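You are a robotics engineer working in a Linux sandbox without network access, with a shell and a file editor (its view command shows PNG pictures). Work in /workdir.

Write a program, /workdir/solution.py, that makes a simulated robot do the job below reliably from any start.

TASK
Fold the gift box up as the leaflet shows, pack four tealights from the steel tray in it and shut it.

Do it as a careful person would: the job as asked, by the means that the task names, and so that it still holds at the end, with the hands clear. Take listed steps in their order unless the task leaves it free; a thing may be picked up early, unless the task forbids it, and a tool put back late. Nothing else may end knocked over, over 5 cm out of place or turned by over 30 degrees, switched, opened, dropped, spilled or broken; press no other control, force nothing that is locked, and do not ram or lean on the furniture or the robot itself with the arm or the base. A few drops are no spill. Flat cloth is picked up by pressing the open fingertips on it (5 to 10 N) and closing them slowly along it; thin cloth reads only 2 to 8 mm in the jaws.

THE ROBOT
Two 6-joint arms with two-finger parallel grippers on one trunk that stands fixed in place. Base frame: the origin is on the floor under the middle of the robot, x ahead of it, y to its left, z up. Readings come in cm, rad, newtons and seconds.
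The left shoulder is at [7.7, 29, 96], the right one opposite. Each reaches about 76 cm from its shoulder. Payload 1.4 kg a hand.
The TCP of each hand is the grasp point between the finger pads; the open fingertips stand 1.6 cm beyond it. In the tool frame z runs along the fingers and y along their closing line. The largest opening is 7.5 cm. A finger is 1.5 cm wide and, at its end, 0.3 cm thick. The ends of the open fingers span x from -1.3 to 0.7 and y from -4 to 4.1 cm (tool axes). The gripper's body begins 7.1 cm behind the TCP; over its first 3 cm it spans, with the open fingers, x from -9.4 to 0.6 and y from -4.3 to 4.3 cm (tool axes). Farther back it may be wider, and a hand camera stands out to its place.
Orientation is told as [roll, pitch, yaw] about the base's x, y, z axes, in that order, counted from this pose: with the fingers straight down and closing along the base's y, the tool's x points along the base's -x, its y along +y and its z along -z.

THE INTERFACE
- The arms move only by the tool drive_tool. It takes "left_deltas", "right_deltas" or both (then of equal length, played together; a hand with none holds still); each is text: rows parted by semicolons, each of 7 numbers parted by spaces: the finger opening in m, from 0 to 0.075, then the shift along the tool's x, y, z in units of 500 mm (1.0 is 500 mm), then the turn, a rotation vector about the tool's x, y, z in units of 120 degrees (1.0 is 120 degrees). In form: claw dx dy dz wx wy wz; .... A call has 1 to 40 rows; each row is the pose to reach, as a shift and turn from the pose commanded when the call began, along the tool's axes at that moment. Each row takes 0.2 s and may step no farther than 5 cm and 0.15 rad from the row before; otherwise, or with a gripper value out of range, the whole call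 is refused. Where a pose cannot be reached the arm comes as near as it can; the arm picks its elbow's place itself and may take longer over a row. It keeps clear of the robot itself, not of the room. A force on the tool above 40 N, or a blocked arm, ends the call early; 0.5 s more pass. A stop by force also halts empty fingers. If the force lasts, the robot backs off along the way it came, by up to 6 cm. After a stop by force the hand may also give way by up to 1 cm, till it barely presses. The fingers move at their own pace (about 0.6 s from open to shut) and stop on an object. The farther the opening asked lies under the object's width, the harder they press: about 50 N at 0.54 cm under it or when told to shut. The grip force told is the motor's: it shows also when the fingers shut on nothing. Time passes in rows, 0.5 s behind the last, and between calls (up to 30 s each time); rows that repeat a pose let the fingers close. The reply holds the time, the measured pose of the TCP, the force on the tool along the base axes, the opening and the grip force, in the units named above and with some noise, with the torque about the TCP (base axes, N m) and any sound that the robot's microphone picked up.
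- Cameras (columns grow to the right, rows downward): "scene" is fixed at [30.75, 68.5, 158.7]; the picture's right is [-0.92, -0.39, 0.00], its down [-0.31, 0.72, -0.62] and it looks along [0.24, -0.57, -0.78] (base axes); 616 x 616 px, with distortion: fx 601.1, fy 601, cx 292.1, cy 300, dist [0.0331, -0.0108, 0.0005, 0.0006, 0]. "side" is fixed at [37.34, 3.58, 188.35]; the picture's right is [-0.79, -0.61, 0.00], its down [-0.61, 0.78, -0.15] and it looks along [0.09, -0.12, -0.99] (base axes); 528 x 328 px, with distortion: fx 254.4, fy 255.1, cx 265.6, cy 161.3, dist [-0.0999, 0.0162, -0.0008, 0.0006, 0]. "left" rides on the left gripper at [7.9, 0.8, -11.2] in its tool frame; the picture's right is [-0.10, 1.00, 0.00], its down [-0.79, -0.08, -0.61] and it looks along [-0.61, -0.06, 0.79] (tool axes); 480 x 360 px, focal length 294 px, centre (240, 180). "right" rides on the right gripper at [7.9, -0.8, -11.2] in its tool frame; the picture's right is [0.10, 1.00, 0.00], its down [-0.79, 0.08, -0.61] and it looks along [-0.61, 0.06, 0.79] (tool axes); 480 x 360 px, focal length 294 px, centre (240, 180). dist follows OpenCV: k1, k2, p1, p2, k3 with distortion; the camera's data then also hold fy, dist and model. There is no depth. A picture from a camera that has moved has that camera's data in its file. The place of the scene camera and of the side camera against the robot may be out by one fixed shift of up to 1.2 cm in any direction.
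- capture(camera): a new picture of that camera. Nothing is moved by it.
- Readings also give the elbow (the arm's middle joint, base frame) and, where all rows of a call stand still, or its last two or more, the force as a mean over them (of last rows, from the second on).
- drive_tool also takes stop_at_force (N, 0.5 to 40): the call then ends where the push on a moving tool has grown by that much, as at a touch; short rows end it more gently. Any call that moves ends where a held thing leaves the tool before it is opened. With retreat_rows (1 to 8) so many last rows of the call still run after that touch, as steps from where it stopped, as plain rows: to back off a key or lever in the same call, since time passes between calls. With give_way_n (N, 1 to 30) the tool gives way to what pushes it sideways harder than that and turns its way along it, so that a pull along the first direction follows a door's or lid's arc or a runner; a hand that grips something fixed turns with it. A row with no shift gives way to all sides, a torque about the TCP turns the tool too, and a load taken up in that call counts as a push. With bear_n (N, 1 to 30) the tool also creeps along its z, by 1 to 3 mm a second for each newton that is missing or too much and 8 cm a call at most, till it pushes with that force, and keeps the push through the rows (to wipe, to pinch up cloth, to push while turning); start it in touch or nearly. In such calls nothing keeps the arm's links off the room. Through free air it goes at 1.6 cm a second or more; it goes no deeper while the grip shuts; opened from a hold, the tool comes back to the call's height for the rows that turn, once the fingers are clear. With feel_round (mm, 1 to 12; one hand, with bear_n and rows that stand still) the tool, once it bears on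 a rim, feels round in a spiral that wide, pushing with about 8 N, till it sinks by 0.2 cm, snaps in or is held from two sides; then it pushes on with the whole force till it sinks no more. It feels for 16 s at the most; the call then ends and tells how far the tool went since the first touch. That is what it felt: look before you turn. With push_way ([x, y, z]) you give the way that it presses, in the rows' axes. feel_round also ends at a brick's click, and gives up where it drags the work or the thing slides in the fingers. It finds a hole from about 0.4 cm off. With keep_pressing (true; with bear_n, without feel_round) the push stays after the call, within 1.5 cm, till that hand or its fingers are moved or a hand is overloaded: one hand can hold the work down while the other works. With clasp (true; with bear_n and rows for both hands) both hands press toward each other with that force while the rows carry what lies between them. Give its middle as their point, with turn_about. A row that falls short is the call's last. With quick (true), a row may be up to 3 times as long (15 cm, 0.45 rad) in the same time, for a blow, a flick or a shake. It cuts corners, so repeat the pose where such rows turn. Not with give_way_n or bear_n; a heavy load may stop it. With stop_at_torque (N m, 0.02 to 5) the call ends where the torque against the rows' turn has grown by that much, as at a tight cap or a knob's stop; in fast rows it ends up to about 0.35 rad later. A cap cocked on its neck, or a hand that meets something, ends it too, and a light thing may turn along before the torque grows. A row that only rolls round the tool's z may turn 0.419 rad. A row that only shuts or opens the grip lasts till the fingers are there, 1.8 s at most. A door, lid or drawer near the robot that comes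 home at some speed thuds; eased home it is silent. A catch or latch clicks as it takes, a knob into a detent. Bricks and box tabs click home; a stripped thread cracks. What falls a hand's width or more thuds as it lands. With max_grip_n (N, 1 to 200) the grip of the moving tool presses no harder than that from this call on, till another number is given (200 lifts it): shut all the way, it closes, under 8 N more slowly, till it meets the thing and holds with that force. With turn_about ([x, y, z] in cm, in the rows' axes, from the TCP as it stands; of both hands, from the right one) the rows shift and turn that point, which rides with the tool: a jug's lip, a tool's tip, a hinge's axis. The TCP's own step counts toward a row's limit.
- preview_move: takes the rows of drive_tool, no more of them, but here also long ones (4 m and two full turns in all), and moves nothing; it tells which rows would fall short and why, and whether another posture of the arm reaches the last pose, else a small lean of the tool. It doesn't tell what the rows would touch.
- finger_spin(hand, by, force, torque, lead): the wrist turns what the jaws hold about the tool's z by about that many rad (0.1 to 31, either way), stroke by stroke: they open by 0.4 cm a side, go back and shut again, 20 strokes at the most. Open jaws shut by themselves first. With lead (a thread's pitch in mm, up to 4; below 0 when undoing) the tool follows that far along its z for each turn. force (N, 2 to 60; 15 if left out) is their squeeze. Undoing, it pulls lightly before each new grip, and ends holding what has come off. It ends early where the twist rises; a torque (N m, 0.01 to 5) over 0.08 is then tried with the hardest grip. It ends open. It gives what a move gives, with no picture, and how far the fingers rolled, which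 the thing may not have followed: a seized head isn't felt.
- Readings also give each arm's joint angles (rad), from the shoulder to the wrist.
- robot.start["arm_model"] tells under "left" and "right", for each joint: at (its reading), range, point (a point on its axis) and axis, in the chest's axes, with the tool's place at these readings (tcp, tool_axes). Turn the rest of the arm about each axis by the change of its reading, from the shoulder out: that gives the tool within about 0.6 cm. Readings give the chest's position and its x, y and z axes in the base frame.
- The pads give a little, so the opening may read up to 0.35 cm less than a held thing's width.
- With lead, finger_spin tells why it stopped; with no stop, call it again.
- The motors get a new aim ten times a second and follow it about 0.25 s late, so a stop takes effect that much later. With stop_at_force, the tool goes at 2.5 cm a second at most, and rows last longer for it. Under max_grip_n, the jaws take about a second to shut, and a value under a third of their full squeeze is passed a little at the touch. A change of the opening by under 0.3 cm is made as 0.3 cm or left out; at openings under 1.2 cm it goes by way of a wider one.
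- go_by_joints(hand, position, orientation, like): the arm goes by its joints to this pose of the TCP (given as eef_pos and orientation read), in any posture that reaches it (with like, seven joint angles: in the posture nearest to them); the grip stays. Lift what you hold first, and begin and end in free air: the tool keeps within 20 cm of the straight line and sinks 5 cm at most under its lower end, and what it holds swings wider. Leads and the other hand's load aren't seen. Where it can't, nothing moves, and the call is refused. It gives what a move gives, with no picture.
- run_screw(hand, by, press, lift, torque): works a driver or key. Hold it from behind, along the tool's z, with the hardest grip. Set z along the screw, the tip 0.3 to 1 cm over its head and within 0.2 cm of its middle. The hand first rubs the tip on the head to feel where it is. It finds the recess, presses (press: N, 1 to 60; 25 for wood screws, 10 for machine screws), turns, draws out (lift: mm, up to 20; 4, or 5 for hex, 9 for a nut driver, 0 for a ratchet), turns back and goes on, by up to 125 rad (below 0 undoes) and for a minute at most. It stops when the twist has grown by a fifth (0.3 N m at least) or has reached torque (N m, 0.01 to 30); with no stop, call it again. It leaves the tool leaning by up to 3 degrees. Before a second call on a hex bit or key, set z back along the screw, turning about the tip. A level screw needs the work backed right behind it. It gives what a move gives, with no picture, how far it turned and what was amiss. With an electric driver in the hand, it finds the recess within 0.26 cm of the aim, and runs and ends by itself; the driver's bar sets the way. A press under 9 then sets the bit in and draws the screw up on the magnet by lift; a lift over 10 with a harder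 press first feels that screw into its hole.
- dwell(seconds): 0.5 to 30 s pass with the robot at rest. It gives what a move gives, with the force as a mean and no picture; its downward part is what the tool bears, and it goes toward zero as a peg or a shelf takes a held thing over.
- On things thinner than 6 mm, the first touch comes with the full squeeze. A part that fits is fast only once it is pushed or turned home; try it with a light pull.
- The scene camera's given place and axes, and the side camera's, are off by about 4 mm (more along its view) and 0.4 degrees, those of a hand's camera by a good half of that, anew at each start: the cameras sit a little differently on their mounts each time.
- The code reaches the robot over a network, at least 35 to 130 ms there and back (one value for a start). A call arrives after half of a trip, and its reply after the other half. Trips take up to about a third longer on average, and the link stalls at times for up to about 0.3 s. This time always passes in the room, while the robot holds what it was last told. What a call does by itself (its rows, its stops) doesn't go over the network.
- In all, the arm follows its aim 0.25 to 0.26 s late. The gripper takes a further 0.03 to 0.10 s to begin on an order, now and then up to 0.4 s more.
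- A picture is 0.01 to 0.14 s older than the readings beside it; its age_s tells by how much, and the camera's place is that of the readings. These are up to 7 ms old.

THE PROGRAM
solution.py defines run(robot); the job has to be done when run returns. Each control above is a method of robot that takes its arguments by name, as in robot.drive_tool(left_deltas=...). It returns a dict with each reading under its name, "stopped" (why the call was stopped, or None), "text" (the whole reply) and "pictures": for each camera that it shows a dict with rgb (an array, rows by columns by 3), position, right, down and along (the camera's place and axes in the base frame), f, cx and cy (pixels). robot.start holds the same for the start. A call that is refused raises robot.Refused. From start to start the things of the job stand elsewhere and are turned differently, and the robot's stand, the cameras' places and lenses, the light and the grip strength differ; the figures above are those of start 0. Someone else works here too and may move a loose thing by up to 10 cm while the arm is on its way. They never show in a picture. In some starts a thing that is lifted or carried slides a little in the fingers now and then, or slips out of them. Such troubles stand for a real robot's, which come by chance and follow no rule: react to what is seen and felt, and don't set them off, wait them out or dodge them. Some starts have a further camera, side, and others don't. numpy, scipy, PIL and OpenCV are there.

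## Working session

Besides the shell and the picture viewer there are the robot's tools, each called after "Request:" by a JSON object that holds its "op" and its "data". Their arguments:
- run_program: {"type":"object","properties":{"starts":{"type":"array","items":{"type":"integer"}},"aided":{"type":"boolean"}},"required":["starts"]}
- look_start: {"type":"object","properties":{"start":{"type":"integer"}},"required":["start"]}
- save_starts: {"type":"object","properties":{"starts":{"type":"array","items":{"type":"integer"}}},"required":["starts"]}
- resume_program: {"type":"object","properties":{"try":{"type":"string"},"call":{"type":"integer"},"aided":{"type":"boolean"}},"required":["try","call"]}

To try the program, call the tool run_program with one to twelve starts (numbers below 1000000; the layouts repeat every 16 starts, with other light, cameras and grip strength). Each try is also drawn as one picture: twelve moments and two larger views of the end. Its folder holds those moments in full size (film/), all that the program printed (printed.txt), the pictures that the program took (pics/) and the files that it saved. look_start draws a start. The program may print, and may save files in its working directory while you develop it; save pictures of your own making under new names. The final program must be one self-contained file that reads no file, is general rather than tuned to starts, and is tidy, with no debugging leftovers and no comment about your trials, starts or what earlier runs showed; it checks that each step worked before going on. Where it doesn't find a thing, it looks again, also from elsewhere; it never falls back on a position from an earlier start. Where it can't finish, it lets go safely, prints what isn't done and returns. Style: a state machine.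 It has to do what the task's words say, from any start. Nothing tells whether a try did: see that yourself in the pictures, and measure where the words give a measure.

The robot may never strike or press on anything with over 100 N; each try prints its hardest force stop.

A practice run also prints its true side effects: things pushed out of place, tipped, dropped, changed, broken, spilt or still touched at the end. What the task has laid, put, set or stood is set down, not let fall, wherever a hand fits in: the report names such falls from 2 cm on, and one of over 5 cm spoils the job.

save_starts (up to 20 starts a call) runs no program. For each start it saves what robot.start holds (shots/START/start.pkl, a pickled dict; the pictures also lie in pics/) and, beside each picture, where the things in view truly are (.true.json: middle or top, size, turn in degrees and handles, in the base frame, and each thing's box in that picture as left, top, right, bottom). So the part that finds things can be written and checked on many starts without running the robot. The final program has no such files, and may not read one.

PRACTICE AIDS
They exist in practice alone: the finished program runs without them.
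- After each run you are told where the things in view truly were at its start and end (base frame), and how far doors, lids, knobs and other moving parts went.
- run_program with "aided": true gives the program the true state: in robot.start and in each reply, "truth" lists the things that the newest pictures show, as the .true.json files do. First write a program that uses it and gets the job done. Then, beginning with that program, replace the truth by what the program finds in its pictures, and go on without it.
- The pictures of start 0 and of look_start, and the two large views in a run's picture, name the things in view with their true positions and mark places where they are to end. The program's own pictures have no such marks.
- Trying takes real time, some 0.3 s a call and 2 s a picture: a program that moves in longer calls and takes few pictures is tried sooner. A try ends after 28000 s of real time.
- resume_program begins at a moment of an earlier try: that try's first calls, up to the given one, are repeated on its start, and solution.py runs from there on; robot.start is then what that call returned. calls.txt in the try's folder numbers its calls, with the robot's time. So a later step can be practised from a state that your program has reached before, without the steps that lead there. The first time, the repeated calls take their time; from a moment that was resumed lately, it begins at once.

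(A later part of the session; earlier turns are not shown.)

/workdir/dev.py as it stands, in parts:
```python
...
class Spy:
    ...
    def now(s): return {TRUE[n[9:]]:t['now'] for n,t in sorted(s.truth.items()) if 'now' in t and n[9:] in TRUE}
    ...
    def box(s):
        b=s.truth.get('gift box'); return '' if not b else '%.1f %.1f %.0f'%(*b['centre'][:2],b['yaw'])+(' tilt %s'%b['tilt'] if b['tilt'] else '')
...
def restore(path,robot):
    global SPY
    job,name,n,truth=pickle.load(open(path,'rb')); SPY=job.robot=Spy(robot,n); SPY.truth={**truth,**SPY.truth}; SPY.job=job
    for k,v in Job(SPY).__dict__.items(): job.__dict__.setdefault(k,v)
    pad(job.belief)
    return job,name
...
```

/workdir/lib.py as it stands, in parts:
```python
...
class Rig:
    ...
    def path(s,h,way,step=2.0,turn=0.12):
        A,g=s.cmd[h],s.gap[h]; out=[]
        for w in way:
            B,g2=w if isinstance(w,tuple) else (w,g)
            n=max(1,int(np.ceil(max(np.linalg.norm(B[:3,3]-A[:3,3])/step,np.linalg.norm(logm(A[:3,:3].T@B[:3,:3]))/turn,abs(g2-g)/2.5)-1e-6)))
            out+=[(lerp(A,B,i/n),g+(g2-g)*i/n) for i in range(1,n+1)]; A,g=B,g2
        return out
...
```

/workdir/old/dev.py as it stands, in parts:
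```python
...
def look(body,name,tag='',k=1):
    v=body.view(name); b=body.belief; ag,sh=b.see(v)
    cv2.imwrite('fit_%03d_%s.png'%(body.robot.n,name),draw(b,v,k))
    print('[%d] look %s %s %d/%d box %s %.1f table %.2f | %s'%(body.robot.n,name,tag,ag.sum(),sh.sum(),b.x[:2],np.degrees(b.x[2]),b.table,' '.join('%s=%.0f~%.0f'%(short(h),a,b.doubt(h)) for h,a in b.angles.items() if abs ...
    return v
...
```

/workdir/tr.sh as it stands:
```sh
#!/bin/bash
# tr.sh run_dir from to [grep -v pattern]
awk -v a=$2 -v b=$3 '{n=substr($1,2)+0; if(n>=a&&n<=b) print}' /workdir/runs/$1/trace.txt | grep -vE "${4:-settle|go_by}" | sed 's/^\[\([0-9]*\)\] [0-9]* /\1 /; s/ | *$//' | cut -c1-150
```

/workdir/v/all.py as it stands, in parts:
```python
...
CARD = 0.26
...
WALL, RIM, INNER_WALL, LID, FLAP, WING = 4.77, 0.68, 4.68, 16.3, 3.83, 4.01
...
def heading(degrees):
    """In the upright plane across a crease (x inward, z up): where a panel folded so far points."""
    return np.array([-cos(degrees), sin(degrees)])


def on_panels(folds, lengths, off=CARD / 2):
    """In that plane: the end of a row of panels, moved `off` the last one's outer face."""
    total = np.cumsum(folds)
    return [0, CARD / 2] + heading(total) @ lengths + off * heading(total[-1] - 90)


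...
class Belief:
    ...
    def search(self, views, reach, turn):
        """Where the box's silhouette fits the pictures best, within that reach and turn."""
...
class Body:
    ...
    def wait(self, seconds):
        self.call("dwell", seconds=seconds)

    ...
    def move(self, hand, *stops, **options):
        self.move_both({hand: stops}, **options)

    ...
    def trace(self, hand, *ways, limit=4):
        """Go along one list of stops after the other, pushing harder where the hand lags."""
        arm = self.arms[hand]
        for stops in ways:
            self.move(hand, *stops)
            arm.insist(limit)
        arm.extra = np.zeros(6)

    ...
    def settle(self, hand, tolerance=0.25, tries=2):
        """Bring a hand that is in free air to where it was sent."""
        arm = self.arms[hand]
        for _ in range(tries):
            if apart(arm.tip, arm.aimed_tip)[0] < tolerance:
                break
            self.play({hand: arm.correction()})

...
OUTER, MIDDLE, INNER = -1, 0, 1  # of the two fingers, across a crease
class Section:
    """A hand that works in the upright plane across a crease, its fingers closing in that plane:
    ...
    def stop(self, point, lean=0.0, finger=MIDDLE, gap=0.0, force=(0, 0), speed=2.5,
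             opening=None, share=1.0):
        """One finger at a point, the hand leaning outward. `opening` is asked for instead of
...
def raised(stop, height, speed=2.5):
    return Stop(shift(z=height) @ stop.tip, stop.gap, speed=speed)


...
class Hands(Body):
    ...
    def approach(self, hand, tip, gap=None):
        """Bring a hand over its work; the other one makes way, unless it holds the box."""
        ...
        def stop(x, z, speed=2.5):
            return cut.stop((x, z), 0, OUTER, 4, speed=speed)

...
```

Request:
{"op": "run_program", "data": {"starts": [2,4,5,6,8,10], "aided": true}}

```text
start 2: the program ran to its end; ended at 423 s after 278 calls; force stops 0; side effects: gift tray was pushed out of place; gift is still touched; picture: runs/093_start2/film.png
truly, at the start (base frame, cm): gift box middle [32.5, 18.7, 74.1], turned 6.0 degrees; tealight middle [30.2, -35.4, 75.4], turned 116.0 degrees; gift box inside top [32.5, 18.9, 74.3], turned 6.0 degrees; tealight middle [38.9, -37.6, 75.4], turned 76.0 degrees; tealight middle [40.9, -29.6, 75.4], turned 96.0 degrees; tealight middle [32.2, -27.4, 75.4], turned 136.0 degrees; steel tray middle [35.5, -32.5, 74.6], turned -104.0 degrees; gift box inner wall middle [34.3, 2.3, 74.1], turned to 0.0 degrees (shut 90.0, open 0.0); gift box left front ear middle [23.3, 6.4, 74.1], turned to -0.0 degrees (shut 90.0, open 0.0); gift box wall top middle [34.0, 5.0, 74.1], turned to -0.0 degrees (shut 90.0, open 0.0); gift box front wall middle [33.7, 7.7, 74.1], turned to -0.0 degrees (shut 90.0, open 0.0); gift box left side middle [22.0, 17.6, 74.1], turned to -0.0 degrees (shut 90.0, open 0.0); gift box right front ear middle [44.3, 8.7, 74.1], turned to -0.0 degrees (shut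 90.0, open 0.0); gift box right side middle [43.0, 19.9, 74.1], turned to 0.0 degrees (shut 90.0, open 0.0); leaflet middle [61.3, 8.7, 87.3], turned -106.0 degrees; gift box left back ear middle [20.8, 28.5, 74.1], turned to 0.0 degrees (shut 90.0, open 0.0)
truly, at the end (base frame, cm): gift box middle [39.0, -5.2, 74.1], turned -3.0 degrees; tealight middle [43.5, -35.0, 75.4], turned 109.0 degrees; gift box inside top [39.0, -5.0, 74.3], turned -3.0 degrees; tealight middle [43.4, -43.2, 75.4], turned 89.0 degrees; tealight middle [34.5, -34.8, 75.4], turned 149.0 degrees; tealight middle [34.4, -42.9, 75.4], turned 129.0 degrees; gift box back wall middle [39.6, 5.9, 74.2], turned to 0.0 degrees (shut 90.0, open 0.0); gift box left back ear middle [30.3, 6.2, 76.4], turned to -19.6 degrees (shut 90.0, open 0.0); gift box left side middle [30.6, -4.7, 76.6], turned to 84.0 degrees (shut 90.0, open 0.0); gift box inner wall middle [38.3, -18.6, 80.4], turned to 1.4 degrees (shut 90.0, open 0.0); gift box wall top middle [38.4, -17.0, 78.2], turned to 1.4 degrees (shut 90.0, open 0.0); gift box front wall middle [38.4, -15.3, 76.0], turned to 51.3 degrees (shut 90.0, open 0.0); gift box left front ear middle [33.0, -13.5, 76.8], turned to 83.8 degrees (shut 90.0, open 0.0); gift box right front ear middle [43.7, -13.7, 76.5], turned to 90.7 degrees (shut 90.0, open 0.0); gift box right back ear middle [49.3, 4.8, 76.6], turned to -37.7 degrees (shut 90.0, open 0.0); gift box right side middle [47.1, -5.6, 76.6], turned to 91.4 degrees (shut 90.0, open 0.0)
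truly, parts that move: gift box inner wall turns from 90 (shut) to 0 (open) degrees: 0 at the start, -0.1 to 10.3 on the way, 1.4 at the end; gift box left front ear turns from 90 (shut) to 0 (open) degrees: -0 at the start, -42 to 146.9 on the way, 83.8 at the end; gift box wall top turns from 90 (shut) to 0 (open) degrees: -0 at the start, -0.2 to 11.6 on the way, 1.4 at the end; gift box front wall turns from 90 (shut) to 0 (open) degrees: -0 at the start, -0 to 91.6 on the way, 51.3 at the end; gift box left side turns from 90 (shut) to 0 (open) degrees: -0 at the start, -0 to 152.1 on the way, 84 at the end; gift box right front ear turns from 90 (shut) to 0 (open) degrees: -0 at the start, -70.1 to 160.1 on the way, 90.7 at the end; gift box right side turns from 90 (shut) to 0 (open) degrees: 0 at the start, 0 to 158.2 on the way, 91.4 at the end; gift box left back ear turns from 90 (shut) to 0 (open) degrees: 0 at the start, -42.5 to 1.2 on the way, -19.6 at the end

start 4: the program ran to its end; ended at 461 s after 310 calls; force stops 0; side effects: gift tray was pushed out of place; gift is still touched; picture: runs/093_start4/film.png
truly, at the start (base frame, cm): gift box middle [36.0, 14.0, 74.1], turned -172.0 degrees; tealight middle [29.7, -34.6, 75.4], turned 81.0 degrees; gift box inside top [36.0, 13.8, 74.3], turned -172.0 degrees; tealight middle [41.8, -36.0, 75.4], turned 61.0 degrees; tealight middle [35.9, -29.2, 75.4], turned 101.0 degrees; tealight middle [35.6, -41.4, 75.4], turned 41.0 degrees; steel tray middle [35.7, -35.3, 74.6], turned -139.0 degrees; gift box right lid wing middle [29.5, -9.1, 74.1], turned to 0.0 degrees (shut 90.0, open 0.0); gift box right back ear middle [27.1, 1.6, 74.1], turned to 0.0 degrees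 (shut 90.0, open 0.0); gift box lid middle [39.0, -7.5, 74.1], turned to 0.0 degrees (shut 90.0, open 0.0); gift box back wall middle [37.5, 3.0, 74.1], turned to -0.0 degrees (shut 90.0, open 0.0); gift box right side middle [25.5, 12.5, 74.1], turned to 0.0 degrees (shut 90.0, open 0.0); gift box lid flap middle [40.4, -17.5, 74.1], turned to 0.0 degrees (shut 90.0, open 0.0); gift box left lid wing middle [48.5, -6.5, 74.1], turned to 0.0 degrees (shut 90.0, open 0.0); gift box left back ear middle [47.9, 4.5, 74.1], turned to 0.0 degrees (shut 90.0, open 0.0); gift box right front ear middle [24.0, 23.6, 74.1], turned to -0.0 degrees (shut 90.0, open 0.0)
truly, at the end (base frame, cm): gift box middle [40.6, 6.6, 74.1], turned 178.0 degrees; tealight middle [36.3, -35.8, 75.4], turned 40.0 degrees; gift box inside top [40.6, 6.4, 74.3], turned 178.0 degrees; tealight middle [44.5, -45.0, 75.4], turned 19.0 degrees; tealight middle [44.5, -35.9, 75.4], turned 59.0 degrees; tealight middle [36.4, -44.9, 75.4], turned 0.0 degrees; gift box back wall middle [40.2, -4.5, 74.2], turned to 0.0 degrees (shut 90.0, open 0.0); gift box right back ear middle [31.3, -4.1, 76.5], turned to -8.3 degrees (shut 90.0, open 0.0); gift box right side middle [32.2, 6.9, 76.5], turned to 82.1 degrees (shut 90.0, open 0.0); gift box inner wall middle [41.2, 19.9, 80.4], turned to 1.4 degrees (shut 90.0, open 0.0); gift box wall top middle [41.1, 18.4, 78.2], turned to 1.4 degrees (shut 90.0, open 0.0); gift box front wall middle [41.0, 16.7, 76.1], turned to 52.1 degrees (shut 90.0, open 0.0); gift box left back ear middle [49.9, -4.3, 76.6], turned to -36.4 degrees (shut 90.0, open 0.0); gift box right front ear middle [35.4, 15.5, 76.9], turned to 82.6 degrees (shut 90.0, open 0.0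); gift box left front ear middle [46.2, 14.6, 76.5], turned to 90.9 degrees (shut 90.0, open 0.0); gift box left side middle [48.8, 6.2, 76.6], turned to 90.7 degrees (shut 90.0, open 0.0)
truly, parts that move: gift box right lid wing turns from 90 (shut) to 0 (open) degrees: 0 at the start, 0 to 0 on the way, 0 at the end; gift box right back ear turns from 90 (shut) to 0 (open) degrees: 0 at the start, -23.3 to 0.1 on the way, -8.3 at the end; gift box lid turns from 90 (shut) to 0 (open) degrees: 0 at the start, 0 to 0 on the way, -0 at the end; gift box back wall turns from 90 (shut) to 0 (open) degrees: -0 at the start, -0.7 to 0.2 on the way, 0 at the end; gift box right side turns from 90 (shut) to 0 (open) degrees: 0 at the start, 0 to 146.2 on the way, 82.1 at the end; gift box lid flap turns from 90 (shut) to 0 (open) degrees: 0 at the start, 0 to 0 on the way, 0 at the end; gift box left lid wing turns from 90 (shut) to 0 (open) degrees: 0 at the start, 0 to 0 on the way, 0 at the end; gift box left back ear turns from 90 (shut) to 0 (open) degrees: 0 at the start, -68.2 to 0 on the way, -36.4 at the end

start 5: the program ran to its end; ended at 510 s after 329 calls; force stops 0; side effects: gift tray was pushed out of place; gift is still touched; picture: runs/093_start5/film.png
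truly, at the start (base frame, cm): gift box middle [29.9, 38.0, 74.1], turned -162.0 degrees; tealight middle [34.6, -19.3, 75.4], turned 21.0 degrees; gift box inside top [29.9, 37.8, 74.3], turned -162.0 degrees; tealight middle [42.3, -16.4, 75.4], turned 41.0 degrees; tealight middle [39.1, -8.0, 75.4], turned 81.0 degrees; tealight middle [31.4, -10.9, 75.4], turned 61.0 degrees; steel tray middle [36.9, -13.6, 74.6], turned -159.0 degrees; gift box lid flap middle [39.9, 7.9, 74.1], turned to 0.0 degrees (shut 90.0, open 0.0); gift box right lid wing middle [27.8, 14.2, 74.1], turned to 0.0 degrees (shut 90.0, open 0.0); gift box right back ear middle [23.4, 24.2, 74.1], turned to 0.0 degrees (shut 90.0, open 0.0); gift box back wall middle [33.4, 27.5, 74.1], turned to -0.0 degrees (shut 90.0, open 0.0); gift box lid middle [36.7, 17.5, 74.1], turned to 0.0 degrees (shut 90.0, open 0.0); gift box right side middle [19.9, 34.7, 74.1], turned to 0.0 degrees (shut 90.0, open 0.0); gift box left lid wing middle [45.9, 20.2, 74.1], turned to 0.0 degrees (shut 90.0, open 0.0); gift box left back ear middle [43.4, 30.9, 74.1], turned to 0.0 degrees (shut 90.0, open 0.0); gift box left side middle [39.9, 41.4, 74.1], turned to 0.0 degrees (shut 90.0, open 0.0)
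truly, at the end (base frame, cm): gift box middle [38.5, 6.1, 74.1], turned 179.0 degrees; tealight middle [35.0, -44.8, 75.4], turned 0.0 degrees; gift box inside top [38.5, 5.9, 74.3], turned 179.0 degrees; tealight middle [43.2, -44.8, 75.4], turned 20.0 degrees; tealight middle [43.2, -35.9, 75.4], turned 60.0 degrees; tealight middle [35.0, -35.8, 75.4], turned 39.0 degrees; gift box back wall middle [38.4, -5.0, 74.2], turned to 0.0 degrees (shut 90.0, open 0.0); gift box right back ear middle [29.4, -4.8, 76.5], turned to -11.8 degrees (shut 90.0, open 0.0); gift box right side middle [30.0, 6.1, 76.5], turned to 82.4 degrees (shut 90.0, open 0.0); gift box inner wall middle [38.6, 19.4, 80.4], turned to 1.4 degrees (shut 90.0, open 0.0); gift box wall top middle [38.6, 17.9, 78.2], turned to 1.4 degrees (shut 90.0, open 0.0); gift box front wall middle [38.6, 16.2, 76.1], turned to 52.2 degrees (shut 90.0, open 0.0); gift box left back ear middle [47.8, -4.7, 76.5], turned to -28.5 degrees (shut 90.0, open 0.0); gift box right front ear middle [33.0, 14.8, 76.9], turned to 82.7 degrees (shut 90.0, open 0.0); gift box left side middle [46.7, 6.0, 76.6], turned to 89.8 degrees (shut 90.0, open 0.0); gift box left front ear middle [43.8, 14.5, 76.6], turned to 87.7 degrees (shut 90.0, open 0.0)
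truly, parts that move: gift box lid flap turns from 90 (shut) to 0 (open) degrees: 0 at the start, 0 to 0.1 on the way, 0.1 at the end; gift box right lid wing turns from 90 (shut) to 0 (open) degrees: 0 at the start, 0 to 0 on the way, 0 at the end; gift box right back ear turns from 90 (shut) to 0 (open) degrees: 0 at the start, -28.4 to 0.6 on the way, -11.8 at the end; gift box back wall turns from 90 (shut) to 0 (open) degrees: -0 at the start, -0.3 to 0.4 on the way, 0 at the end; gift box lid turns from 90 (shut) to 0 (open) degrees: 0 at the start, -0.1 to 0.3 on the way, -0 at the end; gift box right side turns from 90 (shut) to 0 (open) degrees: 0 at the start, 0 to 148.3 on the way, 82.4 at the end; gift box left lid wing turns from 90 (shut) to 0 (open) degrees: 0 at the start, 0 to 0.1 on the way, 0.1 at the end; gift box left back ear turns from 90 (shut) to 0 (open) degrees: 0 at the start, -60 to 0.3 on the way, -28.5 at the end

start 6: the program ran to its end; ended at 486 s after 332 calls; force stops 1, the hardest at 40 N; side effects: gift tray was pushed out of place; gift is still touched; picture: runs/093_start6/film.png
truly, at the start (base frame, cm): gift box middle [38.6, 37.2, 74.1], turned -178.0 degrees; tealight middle [51.3, -12.0, 75.4], turned -28.0 degrees; gift box inside top [38.6, 37.0, 74.3], turned -178.0 degrees; tealight middle [42.3, -12.4, 75.4], turned -68.0 degrees; tealight middle [51.0, -3.8, 75.4], turned -48.0 degrees; tealight middle [42.0, -4.2, 75.4], turned -88.0 degrees; gift box right back ear middle [28.4, 25.9, 74.1], turned to 0.0 degrees (shut 90.0, open 0.0); gift box back wall middle [38.9, 26.1, 74.1], turned to -0.0 degrees (shut 90.0, open 0.0); gift box right lid wing middle [29.6, 15.0, 74.1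], turned to 0.0 degrees (shut 90.0, open 0.0); gift box lid middle [39.2, 15.6, 74.1], turned to 0.0 degrees (shut 90.0, open 0.0); gift box right side middle [28.0, 36.9, 74.1], turned to 0.0 degrees (shut 90.0, open 0.0); gift box left lid wing middle [48.8, 15.5, 74.1], turned to 0.0 degrees (shut 90.0, open 0.0); gift box left back ear middle [49.4, 26.5, 74.1], turned to 0.0 degrees (shut 90.0, open 0.0); gift box lid flap middle [39.5, 5.5, 74.1], turned to 0.0 degrees (shut 90.0, open 0.0); steel tray middle [46.7, -8.1, 74.6], turned 92.0 degrees; gift box left side middle [49.2, 37.5, 74.1], turned to 0.0 degrees (shut 90.0, open 0.0)
truly, at the end (base frame, cm): gift box middle [38.9, 6.6, 74.1], turned -177.0 degrees; tealight middle [50.7, -42.7, 75.4], turned -30.0 degrees; gift box inside top [39.0, 6.4, 74.3], turned -177.0 degrees; tealight middle [41.7, -42.6, 75.4], turned -71.0 degrees; tealight middle [50.8, -34.5, 75.4], turned -51.0 degrees; tealight middle [41.8, -34.4, 75.4], turned -91.0 degrees; gift box back wall middle [39.4, -4.5, 74.2], turned to 0.2 degrees (shut 90.0, open 0.0); gift box right back ear middle [30.1, -4.7, 76.4], turned to -18.5 degrees (shut 90.0, open 0.0); gift box right side middle [30.5, 6.2, 76.5], turned to 82.8 degrees (shut 90.0, open 0.0); gift box inner wall middle [38.4, 19.9, 80.4], turned to 1.4 degrees (shut 90.0, open 0.0); gift box wall top middle [38.4, 18.4, 78.2], turned to 1.4 degrees (shut 90.0, open 0.0); gift box front wall middle [38.5, 16.7, 76.1], turned to 52.2 degrees (shut 90.0, open 0.0); gift box right front ear middle [33.0, 15.0, 76.9], turned to 82.8 degrees (shut 90.0, open 0.0); gift box left front ear middle [43.8, 15.1, 76.6], turned to 89.5 degrees (shut 90.0, open 0.0); gift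 box left back ear middle [49.2, -3.5, 76.5], turned to -36.0 degrees (shut 90.0, open 0.0); gift box left side middle [47.1, 6.9, 76.6], turned to 89.8 degrees (shut 90.0, open 0.0)
truly, parts that move: gift box right back ear turns from 90 (shut) to 0 (open) degrees: 0 at the start, -40.5 to 0.5 on the way, -18.5 at the end; gift box back wall turns from 90 (shut) to 0 (open) degrees: -0 at the start, -0.2 to 0.4 on the way, 0.2 at the end; gift box right lid wing turns from 90 (shut) to 0 (open) degrees: 0 at the start, 0 to 0.1 on the way, 0.1 at the end; gift box lid turns from 90 (shut) to 0 (open) degrees: 0 at the start, -0.2 to 0 on the way, -0.2 at the end; gift box right side turns from 90 (shut) to 0 (open) degrees: 0 at the start, 0 to 151.5 on the way, 82.8 at the end; gift box left lid wing turns from 90 (shut) to 0 (open) degrees: 0 at the start, 0 to 0.1 on the way, 0.1 at the end; gift box left back ear turns from 90 (shut) to 0 (open) degrees: 0 at the start, -67.8 to 0 on the way, -36 at the end; gift box lid flap turns from 90 (shut) to 0 (open) degrees: 0 at the start, 0 to 0 on the way, 0 at the end

start 8: the program ran to its end; ended at 508 s after 315 calls; force stops 1, the hardest at 40 N; side effects: gift tray was pushed out of place; gift is still touched; picture: runs/093_start8/film.png
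truly, at the start (base frame, cm): gift box middle [49.7, 36.2, 74.1], turned -156.0 degrees; tealight middle [48.1, -16.2, 75.4], turned 110.0 degrees; gift box inside top [49.8, 36.0, 74.3], turned -156.0 degrees; tealight middle [42.8, -22.4, 75.4], turned 90.0 degrees; tealight middle [49.7, -28.2, 75.4], turned 50.0 degrees; tealight middle [55.0, -22.0, 75.4], turned 70.0 degrees; steel tray middle [48.9, -22.2, 74.6], turned -130.0 degrees; gift box right back ear middle [44.5, 21.8, 74.1], turned to 0.0 degrees (shut 90.0, open 0.0); gift box right lid wing middle [49.7, 12.2, 74.1], turned to 0.0 degrees (shut 90.0, open 0.0); gift box right side middle [40.0, 31.9, 74.1], turned to -0.0 degrees (shut 90.0, open 0.0); gift box back wall middle [54.1, 26.0, 74.1], turned to -0.0 degrees (shut 90.0, open 0.0); gift box lid middle [58.4, 16.3, 74.1], turned to 0.0 degrees (shut 90.0, open 0.0); gift box right front ear middle [35.6, 42.2, 74.1], turned to -0.0 degrees (shut 90.0, open 0.0); gift box lid flap middle [62.4, 7.1, 74.1], turned to 0.0 degrees (shut 90.0, open 0.0)
truly, at the end (base frame, cm): gift box middle [43.6, 6.5, 74.1], turned 179.0 degrees; tealight middle [41.1, -35.1, 75.4], turned 150.0 degrees; gift box inside top [43.5, 6.3, 74.3], turned 179.0 degrees; tealight middle [41.0, -43.6, 75.4], turned 130.0 degrees; tealight middle [50.0, -43.6, 75.4], turned 90.0 degrees; tealight middle [50.0, -35.4, 75.4], turned 110.0 degrees; gift box back wall middle [43.4, -4.6, 74.2], turned to 0.1 degrees (shut 90.0, open 0.0); gift box right back ear middle [34.9, -4.4, 76.5], turned to -1.0 degrees (shut 90.0, open 0.0); gift box right side middle [35.1, 6.6, 76.5], turned to 82.9 degrees (shut 90.0, open 0.0); gift box inner wall middle [43.7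, 20.0, 80.4], turned to 1.4 degrees (shut 90.0, open 0.0); gift box wall top middle [43.7, 18.4, 78.2], turned to 1.4 degrees (shut 90.0, open 0.0); gift box left back ear middle [52.4, -4.5, 76.5], turned to -18.2 degrees (shut 90.0, open 0.0); gift box front wall middle [43.7, 16.7, 76.0], turned to 51.2 degrees (shut 90.0, open 0.0); gift box right front ear middle [38.1, 15.2, 76.9], turned to 84.4 degrees (shut 90.0, open 0.0); gift box left front ear middle [49.0, 14.9, 76.6], turned to 86.7 degrees (shut 90.0, open 0.0); gift box left side middle [51.8, 6.4, 76.6], turned to 88.6 degrees (shut 90.0, open 0.0)
truly, parts that move: gift box right back ear turns from 90 (shut) to 0 (open) degrees: 0 at the start, -13.4 to 0 on the way, -1 at the end; gift box right lid wing turns from 90 (shut) to 0 (open) degrees: 0 at the start, 0 to 0 on the way, 0 at the end; gift box right side turns from 90 (shut) to 0 (open) degrees: -0 at the start, -0 to 141 on the way, 82.9 at the end; gift box back wall turns from 90 (shut) to 0 (open) degrees: -0 at the start, -1 to 1 on the way, 0.1 at the end; gift box lid turns from 90 (shut) to 0 (open) degrees: 0 at the start, -0.1 to 0.1 on the way, -0.1 at the end; gift box right front ear turns from 90 (shut) to 0 (open) degrees: -0 at the start, -13.5 to 148.2 on the way, 84.4 at the end; gift box lid flap turns from 90 (shut) to 0 (open) degrees: 0 at the start, 0 to 0 on the way, 0 at the end; gift box front wall turns from 90 (shut) to 0 (open) degrees: -0 at the start, -0 to 91.5 on the way, 51.2 at the end

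start 10: the program ran to its end; ended at 523 s after 341 calls; force stops 0; side effects: gift tray was pushed out of place; gift is still touched; picture: runs/093_start10/film.png
truly, at the start (base frame, cm): gift box middle [42.3, 22.8, 74.1], turned -168.0 degrees; tealight middle [46.5, -35.2, 75.4], turned 78.0 degrees; gift box inside top [42.3, 22.6, 74.3], turned -168.0 degrees; tealight middle [37.7, -33.4, 75.4], turned 118.0 degrees; tealight middle [48.2, -27.2, 75.4], turned 98.0 degrees; tealight middle [39.4, -25.4, 75.4], turned 138.0 degrees; gift box right back ear middle [34.3, 9.8, 74.1], turned to 0.0 degrees (shut 90.0, open 0.0); gift box right side middle [32.0, 20.6, 74.1], turned to -0.0 degrees (shut 90.0, open 0.0); gift box right lid wing middle [37.6, -0.7, 74.1], turned to 0.0 degrees (shut 90.0, open 0.0); gift box back wall middle [44.7, 12.0, 74.1], turned to -0.0 degrees (shut 90.0, open 0.0); gift box lid middle [46.9, 1.7, 74.1], turned to 0.0 degrees (shut 90.0, open 0.0); gift box right front ear middle [29.6, 31.6, 74.1], turned to -0.0 degrees (shut 90.0, open 0.0); gift box left back ear middle [55.0, 14.3, 74.1], turned to 0.0 degrees (shut 90.0, open 0.0); gift box lid flap middle [49.0, -8.2, 74.1], turned to 0.0 degrees (shut 90.0, open 0.0); gift box left lid wing middle [56.3, 3.4, 74.1], turned to 0.0 degrees (shut 90.0, open 0.0); gift box front wall middle [40.0, 33.6, 74.1], turned to -0.0 degrees (shut 90.0, open 0.0)
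truly, at the end (base frame, cm): gift box middle [39.6, 6.2, 74.1], turned 180.0 degrees; tealight middle [47.2, -43.2, 75.4], turned 89.0 degrees; gift box inside top [39.6, 6.1, 74.3], turned 180.0 degrees; tealight middle [38.2, -43.1, 75.4], turned 129.0 degrees; tealight middle [47.4, -35.0, 75.4], turned 109.0 degrees; tealight middle [38.4, -34.8, 75.4], turned 149.0 degrees; gift box back wall middle [39.5, -4.8, 74.2], turned to 0.0 degrees (shut 90.0, open 0.0); gift box right back ear middle [30.5, -4.7, 76.4], turned to -11.7 degrees (shut 90.0, open 0.0); gift box right side middle [31.1, 6.3, 76.5], turned to 81.6 degrees (shut 90.0, open 0.0); gift box inner wall middle [39.6, 19.6, 80.4], turned to 1.4 degrees (shut 90.0, open 0.0); gift box wall top middle [39.6, 18.0, 78.2], turned to 1.4 degrees (shut 90.0, open 0.0); gift box front wall middle [39.6, 16.4, 76.1], turned to 52.2 degrees (shut 90.0, open 0.0); gift box right front ear middle [34.0, 15.0, 76.9], turned to 81.0 degrees (shut 90.0, open 0.0); gift box left front ear middle [44.8, 14.5, 76.5], turned to 90.9 degrees (shut 90.0, open 0.0); gift box left back ear middle [49.2, -4.4, 76.6], turned to -33.7 degrees (shut 90.0, open 0.0); gift box left side middle [47.7, 6.2, 76.6], turned to 90.4 degrees (shut 90.0, open 0.0)
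truly, parts that move: gift box right back ear turns from 90 (shut) to 0 (open) degrees: 0 at the start, -27.9 to 0 on the way, -11.7 at the end; gift box right side turns from 90 (shut) to 0 (open) degrees: -0 at the start, -0 to 148.2 on the way, 81.6 at the end; gift box right lid wing turns from 90 (shut) to 0 (open) degrees: 0 at the start, 0 to 0 on the way, 0 at the end; gift box back wall turns from 90 (shut) to 0 (open) degrees: -0 at the start, -0.6 to 1 on the way, 0 at the end; gift box lid turns from 90 (shut) to 0 (open) degrees: 0 at the start, -0.1 to 0 on the way, -0 at the end; gift box right front ear turns from 90 (shut) to 0 (open) degrees: -0 at the start, -27.8 to 141.5 on the way, 81 at the end; gift box left back ear turns from 90 (shut) to 0 (open) degrees: 0 at the start, -64.4 to 0.2 on the way, -33.7 at the end; gift box lid flap turns from 90 (shut) to 0 (open) degrees: 0 at the start, 0 to 0 on the way, 0 at the end
```

```bash
cd /workdir && python sm.py 093
```

```text
## 093_start2 |first@27 43:s+=16 53:s+=80 |far@53 79:s+=94,be+=-16(-38) |near@79 90:fe+=-37(-19) 107:s-=13 116:s-=22 129:s-=68 137:s-=90 |front_ears@137 162:s+=81,fe+=90 181:fe-=83 192:s+=91 |front@192 256:fr=9 278:fr=51 ENOUGH in raise_front_wall
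  END raise_front_wall call 278 t 423 real 514 bk=0 fr=51 in=1 be-=-20 fe-=84 w-=0 s-=84 lid=-0 fl=0 be+=-38 fe+=91 w+=0 s+=91 rim=1 | 39.0 -5.2 -3
## 093_start4 |first@28 43:s-=16 54:s-=80 |far@54 81:s-=94,fe-=-16(-37) |near@81 108:s+=12 117:s+=21 145:s+=66 153:s+=87 |front_ears@153 177:fe+=82 196:s-=82,fe-=90 218:s-=92 |front@218 265:fr=7 288:fr=51 ENOUGH in raise_front_wall
  END raise_front_wall call 310 t 461 real 551 bk=0 fr=52 in=1 be-=-36 fe-=91 w-=0 s-=91 lid=-0 fl=0 be+=-8 fe+=83 w+=0 s+=82 rim=1 | 40.6 6.6 178
## 093_start5 |first@26 43:s-=6 52:s-=22 64:s-=77 |far@64 91:s-=84,fe-=-16(0) 100:s-=91 |near@100 132:s+=20 144:s+=74 168:s+=88 |front_ears@168 193:fe+=83 212:s-=80,fe-=87 234:s-=92 |front@234 265:fr=7 287:fr=51 ENOUGH in raise_front_wall
  END raise_front_wall call 329 t 510 real 621 bk=0 fr=52 in=1 be-=-28 fe-=88 w-=0 s-=90 lid=-0 fl=0 be+=-12 fe+=83 w+=0 s+=82 rim=1 | 38.5 6.1 179
## 093_start6 |first@28 44:s-=17 54:s-=78 |far@54 79:s-=93,fe-=-17(-36) |near@79 104:s+=13 113:s+=25 117!F !!Stopped r11 force on tool passed i in raise_near_side/raise_side/fold_up . 137:s+=68 162:s+=89 |front_ears@162 186:fe+=82 204:s-=81,fe-=89 226:s-=92 |front@226 243:fr=6 267:fr=51 310:s+=83 ENOUGH in raise_front_wall
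  END raise_front_wall call 332 t 486 real 592 bk=0 fr=52 in=1 be-=-36 fe-=90 w-=0 s-=90 lid=-0 fl=0 be+=-18 fe+=83 w+=0 s+=83 rim=1 | 38.9 6.6 -177
## 093_start8 |first@28 45:s+=8 54:s+=16 66:s+=63 |far@66 86!F 90:s-=7 109:s-=20 120:s-=76 130:s-=89 |near@130 156:s+=84,be+=-18(-1) 164:fe+=-28(-1),be+=-33(-1) |front_ears@164 189:fe+=84,be+=-21(-1) 208:s-=77,fe-=86 229:s-=94 |front@229 292:fr=5 315:fr=51 ENOUGH in raise_front_wall
  END raise_front_wall call 315 t 508 real 604 bk=0 fr=51 in=1 be-=-18 fe-=87 w-=0 s-=89 lid=-0 fl=0 be+=-1 fe+=84 w+=0 s+=83 rim=1 | 43.6 6.5 179
## 093_start10 !!Failed tray is not where it was in move_tray_aside/slide_tray |first@33 49:s+=15 60:s+=70 |far@60 87:s-=6 96:s-=20 124:s-=79 134:s-=92,fe-=-16(-34) |near@134 160:s+=85 168:fe+=-32(-12) |front_ears@168 204:fe+=81 223:s-=83,fe-=90 245:s+=91,s-=91 |front@245 275:fr=7 297:fr=50,s+=86 ENOUGH in raise_front_wall
  END raise_front_wall call 341 t 523 real 630 bk=0 fr=52 in=1 be-=-34 fe-=91 w-=0 s-=90 lid=-0 fl=0 be+=-12 fe+=81 w+=0 s+=82 rim=1 | 39.6 6.2 180
```

```bash
cd /workdir && ./tr.sh 093_start6 226 290 "settle|go_by|look|release|approach|hold_floor|rise"; echo; ./tr.sh 093_start2 192 222 "settle|go_by|look|release|approach|hold_floor|rise"; ./tr.sh 093_start6 162 226 "settle|go_by" | grep -E "s[+-]=" | cut -c1-140
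```

```text
232 raise_front_wall/lift_front l 0.4,-16.4,3.2 err 0.4,-0.1,0.1 g7.5 N0 F3
235 raise_front_wall/lift_front l 0.5,-14.7,0.4 err 0.5,0.3,-0.3 g7.5 N2 F6
236 raise_front_wall/lift_front l 0.5,-14.5,1.8 err 0.5,0.4,-0.3 g7.5 N2 F7 | fr=6 in=4 rim=4
237 raise_front_wall/lift_front l 0.5,-14.0,2.9 err 0.5,0.4,-0.4 g7.5 N2 F8 | fr=12 in=8 rim=9
238 raise_front_wall/lift_front l 0.5,-13.0,4.5 err 0.5,0.4,-0.4 g7.5 N2 F9 | fr=22 in=11 rim=12
239 lift_front/wait dwell
240 raise_front_wall/lift_front l -0.3,-15.8,10.2 err -0.3,0.3,-0.2 g7.5 N0 F2 | fr=6 in=0 rim=0
248 raise_front_wall/sweep_front l 0.5,-17.8,4.5 err 0.5,0.2,0.2 g7.5 N0 F2
251 raise_front_wall/sweep_front l -0.1,-18.3,3.1 err -0.1,-0.3,-0.2 g7.5 N0 F9
252 raise_front_wall/sweep_front l -0.4,-17.0,3.2 err -0.4,-1.0,-0.1 g7.5 N0 F13
253 raise_front_wall/sweep_front l -0.5,-15.4,3.3 err -0.5,-0.5,-0.1 g7.5 N0 F10
254 raise_front_wall/sweep_front l -0.1,-15.1,5.8 err -0.1,0.0,0.2 g7.5 N0 F3 | fr=16 in=3 rim=3
255 raise_front_wall/sweep_front l 0.3,-13.6,8.6 err 0.3,0.0,-0.1 g7.5 N0 F7 | fr=31 in=6 s+=88 rim=7
256 raise_front_wall/sweep_front l 0.1,-11.1,10.5 err 0.1,-0.1,0.0 g7.5 N0 F6 | fr=51 fe+=85 s+=87
257 raise_front_wall/sweep_front l 0.1,-8.3,10.9 err 0.1,0.0,-0.2 g7.5 N0 F6 | fr=71 fe+=87
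258 raise_front_wall/sweep_front l 0.1,-6.1,10.9 err 0.1,0.3,-0.2 g7.5 N0 F5 | fr=88 fe+=89
259 raise_front_wall/sweep_front l -0.1,-5.6,10.2 err -0.1,-0.5,-0.6 g7.5 N0 F6 | fr=90 rim=8
260 raise_front_wall/sweep_front l -0.4,-5.6,9.3 err -0.4,-1.2,-0.7 g7.5 N0 F8 | rim=11
261 raise_front_wall/sweep_front l -0.5,-5.3,8.2 err -0.5,-1.8,-0.5 g7.5 N0 F10 | in=2 fe-=104 fe+=104 s+=86 rim=8
262 raise_front_wall/sweep_front l -0.5,-4.8,7.6 err -0.5,-2.0,0.2 g7.5 N0 F19 | fr=92 fe-=114 fe+=109
263 sweep_front/wait dwell
264 raise_front_wall/sweep_front l -0.2,-16.2,13.1 err -0.2,0.4,0.1 g7.5 N0 F5 | fr=51 fe+=84 rim=1
271 raise_front_wall/sweep_front l 0.0,-17.8,4.4 err 0.0,0.2,0.1 g7.5 N0 F2 |  | 38.9 6.7 -177
272 raise_front_wall/sweep_front l -0.1,-18.2,3.1 err -0.1,-0.2,-0.2 g7.4 N0 F9
273 raise_front_wall/sweep_front l -0.4,-17.0,3.3 err -0.4,-1.0,-0.0 g7.5 N0 F9
274 raise_front_wall/sweep_front l -0.5,-15.5,3.3 err -0.5,-0.6,-0.0 g7.5 N0 F10 | fr=54
275 raise_front_wall/sweep_front l -0.0,-15.1,5.7 err -0.0,-0.0,-0.0 g7.5 N0 F2 | fr=64 fe+=86
276 raise_front_wall/sweep_front l 0.2,-13.0,9.1 err 0.2,0.6,0.5 g7.5 N0 F5 | fr=51 fe+=83
277 raise_front_wall/sweep_front l 0.1,-10.6,10.9 err 0.1,0.4,0.4 g7.5 N0 F5 | fr=61 fe+=85 s+=85
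278 raise_front_wall/sweep_front l 0.1,-8.1,11.5 err 0.1,0.3,0.3 g7.5 N0 F6 | fr=78 fe+=88
279 raise_front_wall/sweep_front l 0.2,-6.5,10.8 err 0.2,0.0,-0.4 g7.5 N0 F5 | fr=88 fe+=89
280 raise_front_wall/sweep_front l 0.3,-6.0,9.6 err 0.3,-0.8,-1.1 g7.5 N0 F4 | fr=90 in=3 rim=5
281 raise_front_wall/sweep_front l -0.2,-5.9,8.7 err -0.2,-1.6,-1.3 g7.5 N1 F8 | fe+=90 rim=7
282 raise_front_wall/sweep_front l -0.3,-5.3,8.2 err -0.3,-1.9,-0.5 g7.5 N2 F10 | fr=91 in=2 fe-=110 s-=91 fe+=102 rim=6
283 raise_front_wall/sweep_front l -0.3,-4.9,7.7 err -0.3,-2.1,0.3 g7.5 N2 F19 | fe-=117 fe+=105 rim=8
284 sweep_front/wait dwell |  | 38.9 6.6 -177
285 raise_front_wall/sweep_front l 0.1,-16.2,13.1 err 0.1,0.4,0.1 g7.5 N0 F6 | fr=52 fe+=83 rim=1

197 raise_front_wall/lift_front r -0.4,-16.4,3.1 err -0.4,-0.1,-0.0 g7.5 N0 F2
200 raise_front_wall/lift_front r -0.4,-14.8,0.2 err -0.4,0.2,-0.5 g7.5 N0 F7
201 raise_front_wall/lift_front r -0.3,-14.5,1.7 err -0.3,0.3,-0.3 g7.5 N1 F7 | fr=6 in=4 rim=5
202 raise_front_wall/lift_front r -0.3,-13.9,3.3 err -0.3,0.5,-0.1 g7.5 N0 F9 | fr=13 in=9 rim=10
203 raise_front_wall/lift_front r 0.6,-10.2,4.4 err 0.6,3.1,-0.6 g7.5 N0 F5 | fr=0 in=-0 rim=-0
204 lift_front/wait dwell
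205 raise_front_wall/lift_front r 0.3,-15.7,10.4 err 0.3,0.5,0.1 g7.5 N0 F3
213 raise_front_wall/lift_front r -0.4,-16.5,3.2 err -0.4,-0.2,0.0 g7.5 N0 F1
216 raise_front_wall/lift_front r -0.6,-14.6,0.3 err -0.6,0.5,-0.4 g7.5 N0 F6
217 raise_front_wall/lift_front r -0.4,-14.3,1.8 err -0.4,0.5,-0.2 g7.5 N1 F7 | fr=6 in=4 rim=5
218 raise_front_wall/lift_front r -0.2,-13.1,3.2 err -0.2,1.3,-0.1 g7.5 N0 F5 | fr=0 in=-0 rim=-0
219 raise_front_wall/lift_front r 0.7,-10.1,4.5 err 0.7,3.3,-0.5 g7.5 N0 F5
220 lift_front/wait dwell
221 raise_front_wall/lift_front r 0.3,-15.7,10.5 err 0.3,0.4,0.1 g7.5 N0 F2
175 fold_front_ears/fold_ear l 4.2,-12.3,1.0 err 0.7,-0.2,-0.2 g4.0 N0 F5 | fe+=30 s+=91
176 fold_front_ears/fold_ear l 2.6,-10.9,1.1 err 0.3,-0.3,-0.1 g4.0 N0 F5 | fe+=59 s+=90
178 fold_front_ears/fold_ear l 3.0,-7.4,1.2 err -0.2,-0.1,0.0 g1.6 N0 F2 | fe+=108 s+=88
179 fold_front_ears/fold_ear l 3.8,-5.7,1.3 err -0.8,0.3,0.1 g0.0 N45 F4 | fe+=125 s+=86 | 38.7 6.6 -177
183 fold_front_ears/fold_ear l 1.4,-8.2,10.5 err -0.5,0.1,0.3 g4.0 N0 F2 | fe+=83 s+=85
195 fold_front_ears/fold_ear l -1.7,-9.5,1.3 err 0.4,-0.1,0.1 g4.0 N0 F5 | fe-=89 s-=89
196 fold_front_ears/fold_ear l -3.3,-7.6,1.3 err 0.3,0.1,0.1 g1.6 N0 F5 | fe-=118 s-=85
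197 fold_front_ears/fold_ear l -4.1,-6.9,0.6 err 1.0,-0.7,-0.4 g0.0 N44 F4 | fe-=120 s-=83
198 fold_front_ears/fold_ear l -6.0,-4.8,0.8 err 0.4,0.4,-0.4 g0.0 N43 F3 | fe-=154 s-=82
209 fold_front_ears/right_wall l 5.9,-5.8,3.2 err 0.2,-0.3,0.0 g4.0 N0 F5 | s+=91
211 fold_front_ears/right_wall l 7.6,-5.2,10.3 err -0.3,0.3,0.3 g4.0 N0 F3 | s+=90
220 fold_front_ears/right_wall l -6.6,-5.4,2.9 err -0.2,0.1,-0.3 g4.0 N0 F6 | s-=90
221 fold_front_ears/right_wall l -6.4,-5.4,3.0 err -0.8,0.1,-0.2 g4.0 N1 F7 | s-=92
```

```bash
cd /workdir && cat > ex7.py <<'EOF'
from dev import *
import dev
def lift(self,hand,lean0,rate,push,press,fold=16):
    cut = Section(self.arms[hand], "front")
    def at_end(fold, push, off=0.0, press=0, speed=0.6):
        point = on_panels([fold], [WALL + RIM + INNER_WALL + off], -CARD / 2)
        return cut.stop(point, lean0 + rate * fold, OUTER, 7.5, -push * heading(fold) - (0, press), speed)
    self.move(hand, raised(at_end(0, 0, 1.2), 2.5, 2)); self.settle(hand)
    self.move(hand, at_end(0, 0, 1.2, 5, 1), at_end(0, 1, 0, 5), at_end(0, push, 0, press), at_end(0, push, 0, press),at_end(0, push, 0, 2),at_end(fold,push,speed=1.0))
    out=[]
    for i in range(5):
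        n=self.robot.now(); out.append('%.0f/%.0f/%.0f'%(n['front'],n['rim'],n['inner']))
        if n['front']<4: break
        self.wait(1+i)
    self.move(hand, at_end(10, 3), at_end(10, 0, 2), raised(at_end(10, 0, 2), 2))
    print((lean0,rate,push,press),*out,'rest %.1f'%self.robot.now()['front'],self.robot.box())
EOF
cat > solution.py <<'EOF'
import sys; sys.path.insert(0,'/workdir')
from ex7 import *
def run(robot):
    job,name=restore('/workdir/runs/093_start2/cp/192_raise_front_wall.pkl',robot)
    hand=job.front_hand; cut=Section(job.arms[hand],'front')
    for rep in range(2):
        job.approach(hand, cut.stop((-6, 11)).tip, 7.5); job.look(hand)
        for v in ((6,-.6,7,4),(3,-.8,7,15),(3,.8,7,15),(12,0,7,8),(22,0,7,8),(22,-1.5,7,8),(3,-.8,9,15),(3,.8,9,15)): lift(job,hand,*v)
EOF
```

```text
(no output)
```

Request:
{"op": "resume_program", "data": {"try": "runs/093_start2", "call": 192, "aided": true}}

```text
start 2: the program ran to its end; ended at 708 s after 156 calls; force stops 0; side effects: gift tray was pushed out of place; gift is still touched; picture: runs/094_start2/film.png
truly, at the start (base frame, cm): gift box middle [32.5, 18.7, 74.1], turned 6.0 degrees; tealight middle [30.2, -35.4, 75.4], turned 116.0 degrees; gift box inside top [32.5, 18.9, 74.3], turned 6.0 degrees; tealight middle [38.9, -37.6, 75.4], turned 76.0 degrees; tealight middle [40.9, -29.6, 75.4], turned 96.0 degrees; tealight middle [32.2, -27.4, 75.4], turned 136.0 degrees; steel tray middle [35.5, -32.5, 74.6], turned -104.0 degrees; gift box inner wall middle [34.3, 2.3, 74.1], turned to 0.0 degrees (shut 90.0, open 0.0); gift box left front ear middle [23.3, 6.4, 74.1], turned to -0.0 degrees (shut 90.0, open 0.0); gift box wall top middle [34.0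, 5.0, 74.1], turned to -0.0 degrees (shut 90.0, open 0.0); gift box front wall middle [33.7, 7.7, 74.1], turned to -0.0 degrees (shut 90.0, open 0.0); gift box left side middle [22.0, 17.6, 74.1], turned to -0.0 degrees (shut 90.0, open 0.0); gift box right front ear middle [44.3, 8.7, 74.1], turned to -0.0 degrees (shut 90.0, open 0.0); gift box right side middle [43.0, 19.9, 74.1], turned to 0.0 degrees (shut 90.0, open 0.0); leaflet middle [61.3, 8.7, 87.3], turned -106.0 degrees; gift box left back ear middle [20.8, 28.5, 74.1], turned to 0.0 degrees (shut 90.0, open 0.0)
truly, at the end (base frame, cm): gift box middle [39.3, -4.8, 74.1], turned -2.0 degrees; tealight middle [34.4, -42.9, 75.4], turned 129.0 degrees; gift box inside top [39.3, -4.7, 74.3], turned -2.0 degrees; tealight middle [43.4, -43.2, 75.4], turned 89.0 degrees; tealight middle [43.5, -35.0, 75.4], turned 109.0 degrees; tealight middle [34.5, -34.8, 75.4], turned 149.0 degrees; gift box back wall middle [39.7, 6.2, 74.1], turned to 0.0 degrees (shut 90.0, open 0.0); gift box left back ear middle [30.4, 6.4, 76.5], turned to -19.5 degrees (shut 90.0, open 0.0); gift box inner wall middle [38.6, -21.3, 74.2], turned to 0.4 degrees (shut 90.0, open 0.0); gift box wall top middle [38.7, -18.6, 74.2], turned to 0.2 degrees (shut 90.0, open 0.0); gift box left side middle [30.9, -4.5, 76.6], turned to 85.1 degrees (shut 90.0, open 0.0); gift box front wall middle [38.8, -15.9, 74.2], turned to 0.0 degrees (shut 90.0, open 0.0); gift box left front ear middle [33.5, -13.2, 76.8], turned to 83.7 degrees (shut 90.0, open 0.0); gift box right front ear middle [44.1, -13.3, 76.5], turned to 90.6 degrees (shut 90.0, open 0.0); gift box right back ear middle [49.4, 5.2, 76.6], turned to -38.0 degrees (shut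 90.0, open 0.0); gift box right side middle [47.3, -5.1, 76.6], turned to 91.9 degrees (shut 90.0, open 0.0)
truly, parts that move: gift box inner wall turns from 90 (shut) to 0 (open) degrees: 0 at the start, 0 to 9.7 on the way, 0.4 at the end; gift box left front ear turns from 90 (shut) to 0 (open) degrees: -0 at the start, -42 to 146.9 on the way, 83.7 at the end; gift box wall top turns from 90 (shut) to 0 (open) degrees: -0 at the start, -0.1 to 10.7 on the way, 0.2 at the end; gift box front wall turns from 90 (shut) to 0 (open) degrees: -0 at the start, -0 to 11.6 on the way, 0 at the end; gift box left side turns from 90 (shut) to 0 (open) degrees: -0 at the start, -0 to 152.1 on the way, 85.1 at the end; gift box right front ear turns from 90 (shut) to 0 (open) degrees: -0 at the start, -70.1 to 160.1 on the way, 90.6 at the end; gift box right side turns from 90 (shut) to 0 (open) degrees: 0 at the start, 0 to 158.2 on the way, 91.9 at the end; gift box left back ear turns from 90 (shut) to 0 (open) degrees: 0 at the start, -42.5 to 1.2 on the way, -19.5 at the end
```

```bash
cd /workdir && cut -c1-120 runs/094_start2/log.txt
```

```text
[196] look ri 105/90 x1 box -0.1 0.1 0 z0.3 | s+=90~1(92) fe+=89~1(91) be+=-37~2(-38) s-=87~2(85) fe-=83~1(84) be-=-19~2
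(6, -0.6, 7, 4) 8/7/6 8/8/7 8/8/7 9/8/7 9/8/7 rest 0.1 38.9 -5.1 -3
(3, -0.8, 7, 15) 11/9/8 11/9/8 11/9/8 11/9/8 11/9/8 rest -0.0 38.9 -5.0 -3
(3, 0.8, 7, 15) 11/9/8 11/9/8 11/9/8 11/9/8 11/9/8 rest 0.1 39.0 -5.0 -3
(12, 0, 7, 8) 11/8/7 11/8/7 11/8/7 11/8/7 11/9/8 rest 0.1 39.0 -5.0 -3
(22, 0, 7, 8) 1/0/0 rest 1.0 39.0 -5.0 -3
(22, -1.5, 7, 8) 11/10/9 11/10/9 11/10/9 11/10/9 11/10/9 rest 0.0 39.0 -5.0 -3
(3, -0.8, 9, 15) 10/10/10 10/10/10 10/10/10 10/10/10 10/11/10 rest -0.0 39.1 -4.9 -3
(3, 0.8, 9, 15) 10/10/9 10/10/9 10/10/9 10/10/9 10/10/9 rest 0.0 39.1 -4.9 -3
[274] look ri 114/94 x1 box -0.2 -0.1 0 z0.3 |
(6, -0.6, 7, 4) 9/7/6 9/7/6 9/8/7 9/8/7 10/8/7 rest -0.0 39.1 -4.9 -3
(3, -0.8, 7, 15) 11/9/8 11/9/8 11/9/8 11/9/8 11/9/8 rest -0.0 39.1 -4.9 -2
(3, 0.8, 7, 15) 10/8/7 10/8/7 11/8/7 11/8/7 11/8/7 rest 0.0 39.2 -4.9 -2
(12, 0, 7, 8) 11/8/7 11/8/7 11/8/7 11/8/7 11/8/8 rest 0.0 39.2 -4.9 -2
(22, 0, 7, 8) 0/1/1 rest 0.4 39.2 -4.9 -2
(22, -1.5, 7, 8) 11/9/8 11/9/8 11/9/8 11/9/8 11/9/8 rest -0.0 39.2 -4.9 -2
(3, -0.8, 9, 15) 10/11/10 10/11/10 10/11/10 10/11/10 10/11/10 rest -0.0 39.3 -4.8 -2
(3, 0.8, 9, 15) 10/10/9 10/10/9 10/10/9 10/10/9 10/10/9 rest 0.0 39.3 -4.8 -2
```

```bash
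cd /workdir && python - <<'EOF'
import glob,re
for f in sorted(glob.glob('runs/093_start*/trace.txt')):
    cur={'fr':0,'rim':0,'in':0}; out=[]
    for l in open(f):
        m=re.match(r'\[(\d+)\] (\d+) (\S+)',l); cur.update((k,int(v)) for k,v in re.findall(r'(\S+?)=(-?\d+)',l.split('|')[1]))
        if m[3]=='raise_front_wall/lift_front' and 'go_by' not in l:
            e=re.search(r'err (\S+),(\S+),(\S+) .*F(\d+)',l); out.append('%d/%d(%s,%s F%s)'%(cur['fr'],cur['rim'],e[2],e[3],e[4]))
    print(f[5:16])
    for i in range(0,len(out),6): print('   ',*out[i+1:i+5])
EOF
```

```text
093_start10
    0/0(0.4,-0.5 F6) 6/4(0.5,-0.4 F8) 12/9(0.4,-0.5 F8) 0/0(3.2,-0.6 F5)
    0/0(0.6,-0.4 F7) 7/5(0.6,-0.3 F7) 12/9(0.6,-0.4 F8) 24/12(0.6,-0.4 F10)
093_start2/
    0/0(0.2,-0.5 F7) 6/5(0.3,-0.3 F7) 13/10(0.5,-0.1 F9) 0/0(3.1,-0.6 F5)
    0/0(0.5,-0.4 F6) 6/5(0.5,-0.2 F7) 0/0(1.3,-0.1 F5) 0/0(3.3,-0.5 F5)
    0/0(0.5,-0.4 F7) 6/5(0.5,-0.2 F6) 13/9(0.6,-0.3 F8) 0/0(3.2,-0.6 F5)
    0/0(0.5,-0.4 F7) 6/5(0.6,-0.2 F7) 13/10(0.6,-0.2 F9) 25/12(0.7,-0.3 F9)
093_start4/
    0/0(0.4,-0.5 F7) 6/5(0.4,-0.4 F7) 11/9(0.4,-0.6 F6) 1/-1(2.9,-0.5 F6)
    1/-1(0.4,-0.4 F6) 7/3(0.5,-0.5 F7) 13/8(0.5,-0.4 F7) 2/-1(2.5,-0.4 F5)
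    2/-1(0.5,-0.5 F5) 9/3(0.6,-0.3 F6) 15/7(0.5,-0.5 F5) 26/11(0.7,-0.4 F9)
093_start5/
    0/0(0.3,-0.4 F6) 6/4(0.4,-0.3 F7) 11/9(0.3,-0.5 F7) 0/0(2.8,-0.6 F5)
    0/0(0.5,-0.3 F5) 6/4(0.6,-0.4 F7) 12/8(0.5,-0.5 F7) 25/11(0.6,-0.4 F9)
093_start6/
    0/0(0.3,-0.3 F6) 6/4(0.4,-0.3 F7) 12/9(0.4,-0.4 F8) 22/12(0.4,-0.4 F9)
093_start8/
    0/0(0.3,-0.4 F8) 5/4(0.2,-0.7 F7) 10/8(0.2,-0.7 F9) 0/0(3.3,-0.8 F7)
    0/0(0.5,-0.3 F8) 5/3(0.5,-0.7 F8) 12/9(0.5,-0.4 F10) 0/0(3.4,-0.6 F6)
    0/0(0.6,-0.3 F7) 5/3(0.5,-0.8 F8) 10/8(0.4,-0.9 F9) 0/0(3.4,-0.7 F7)
    0/0(0.6,-0.3 F7) 5/3(0.5,-0.6 F7) 11/8(0.4,-0.7 F8) 23/12(0.6,-0.3 F10)
```

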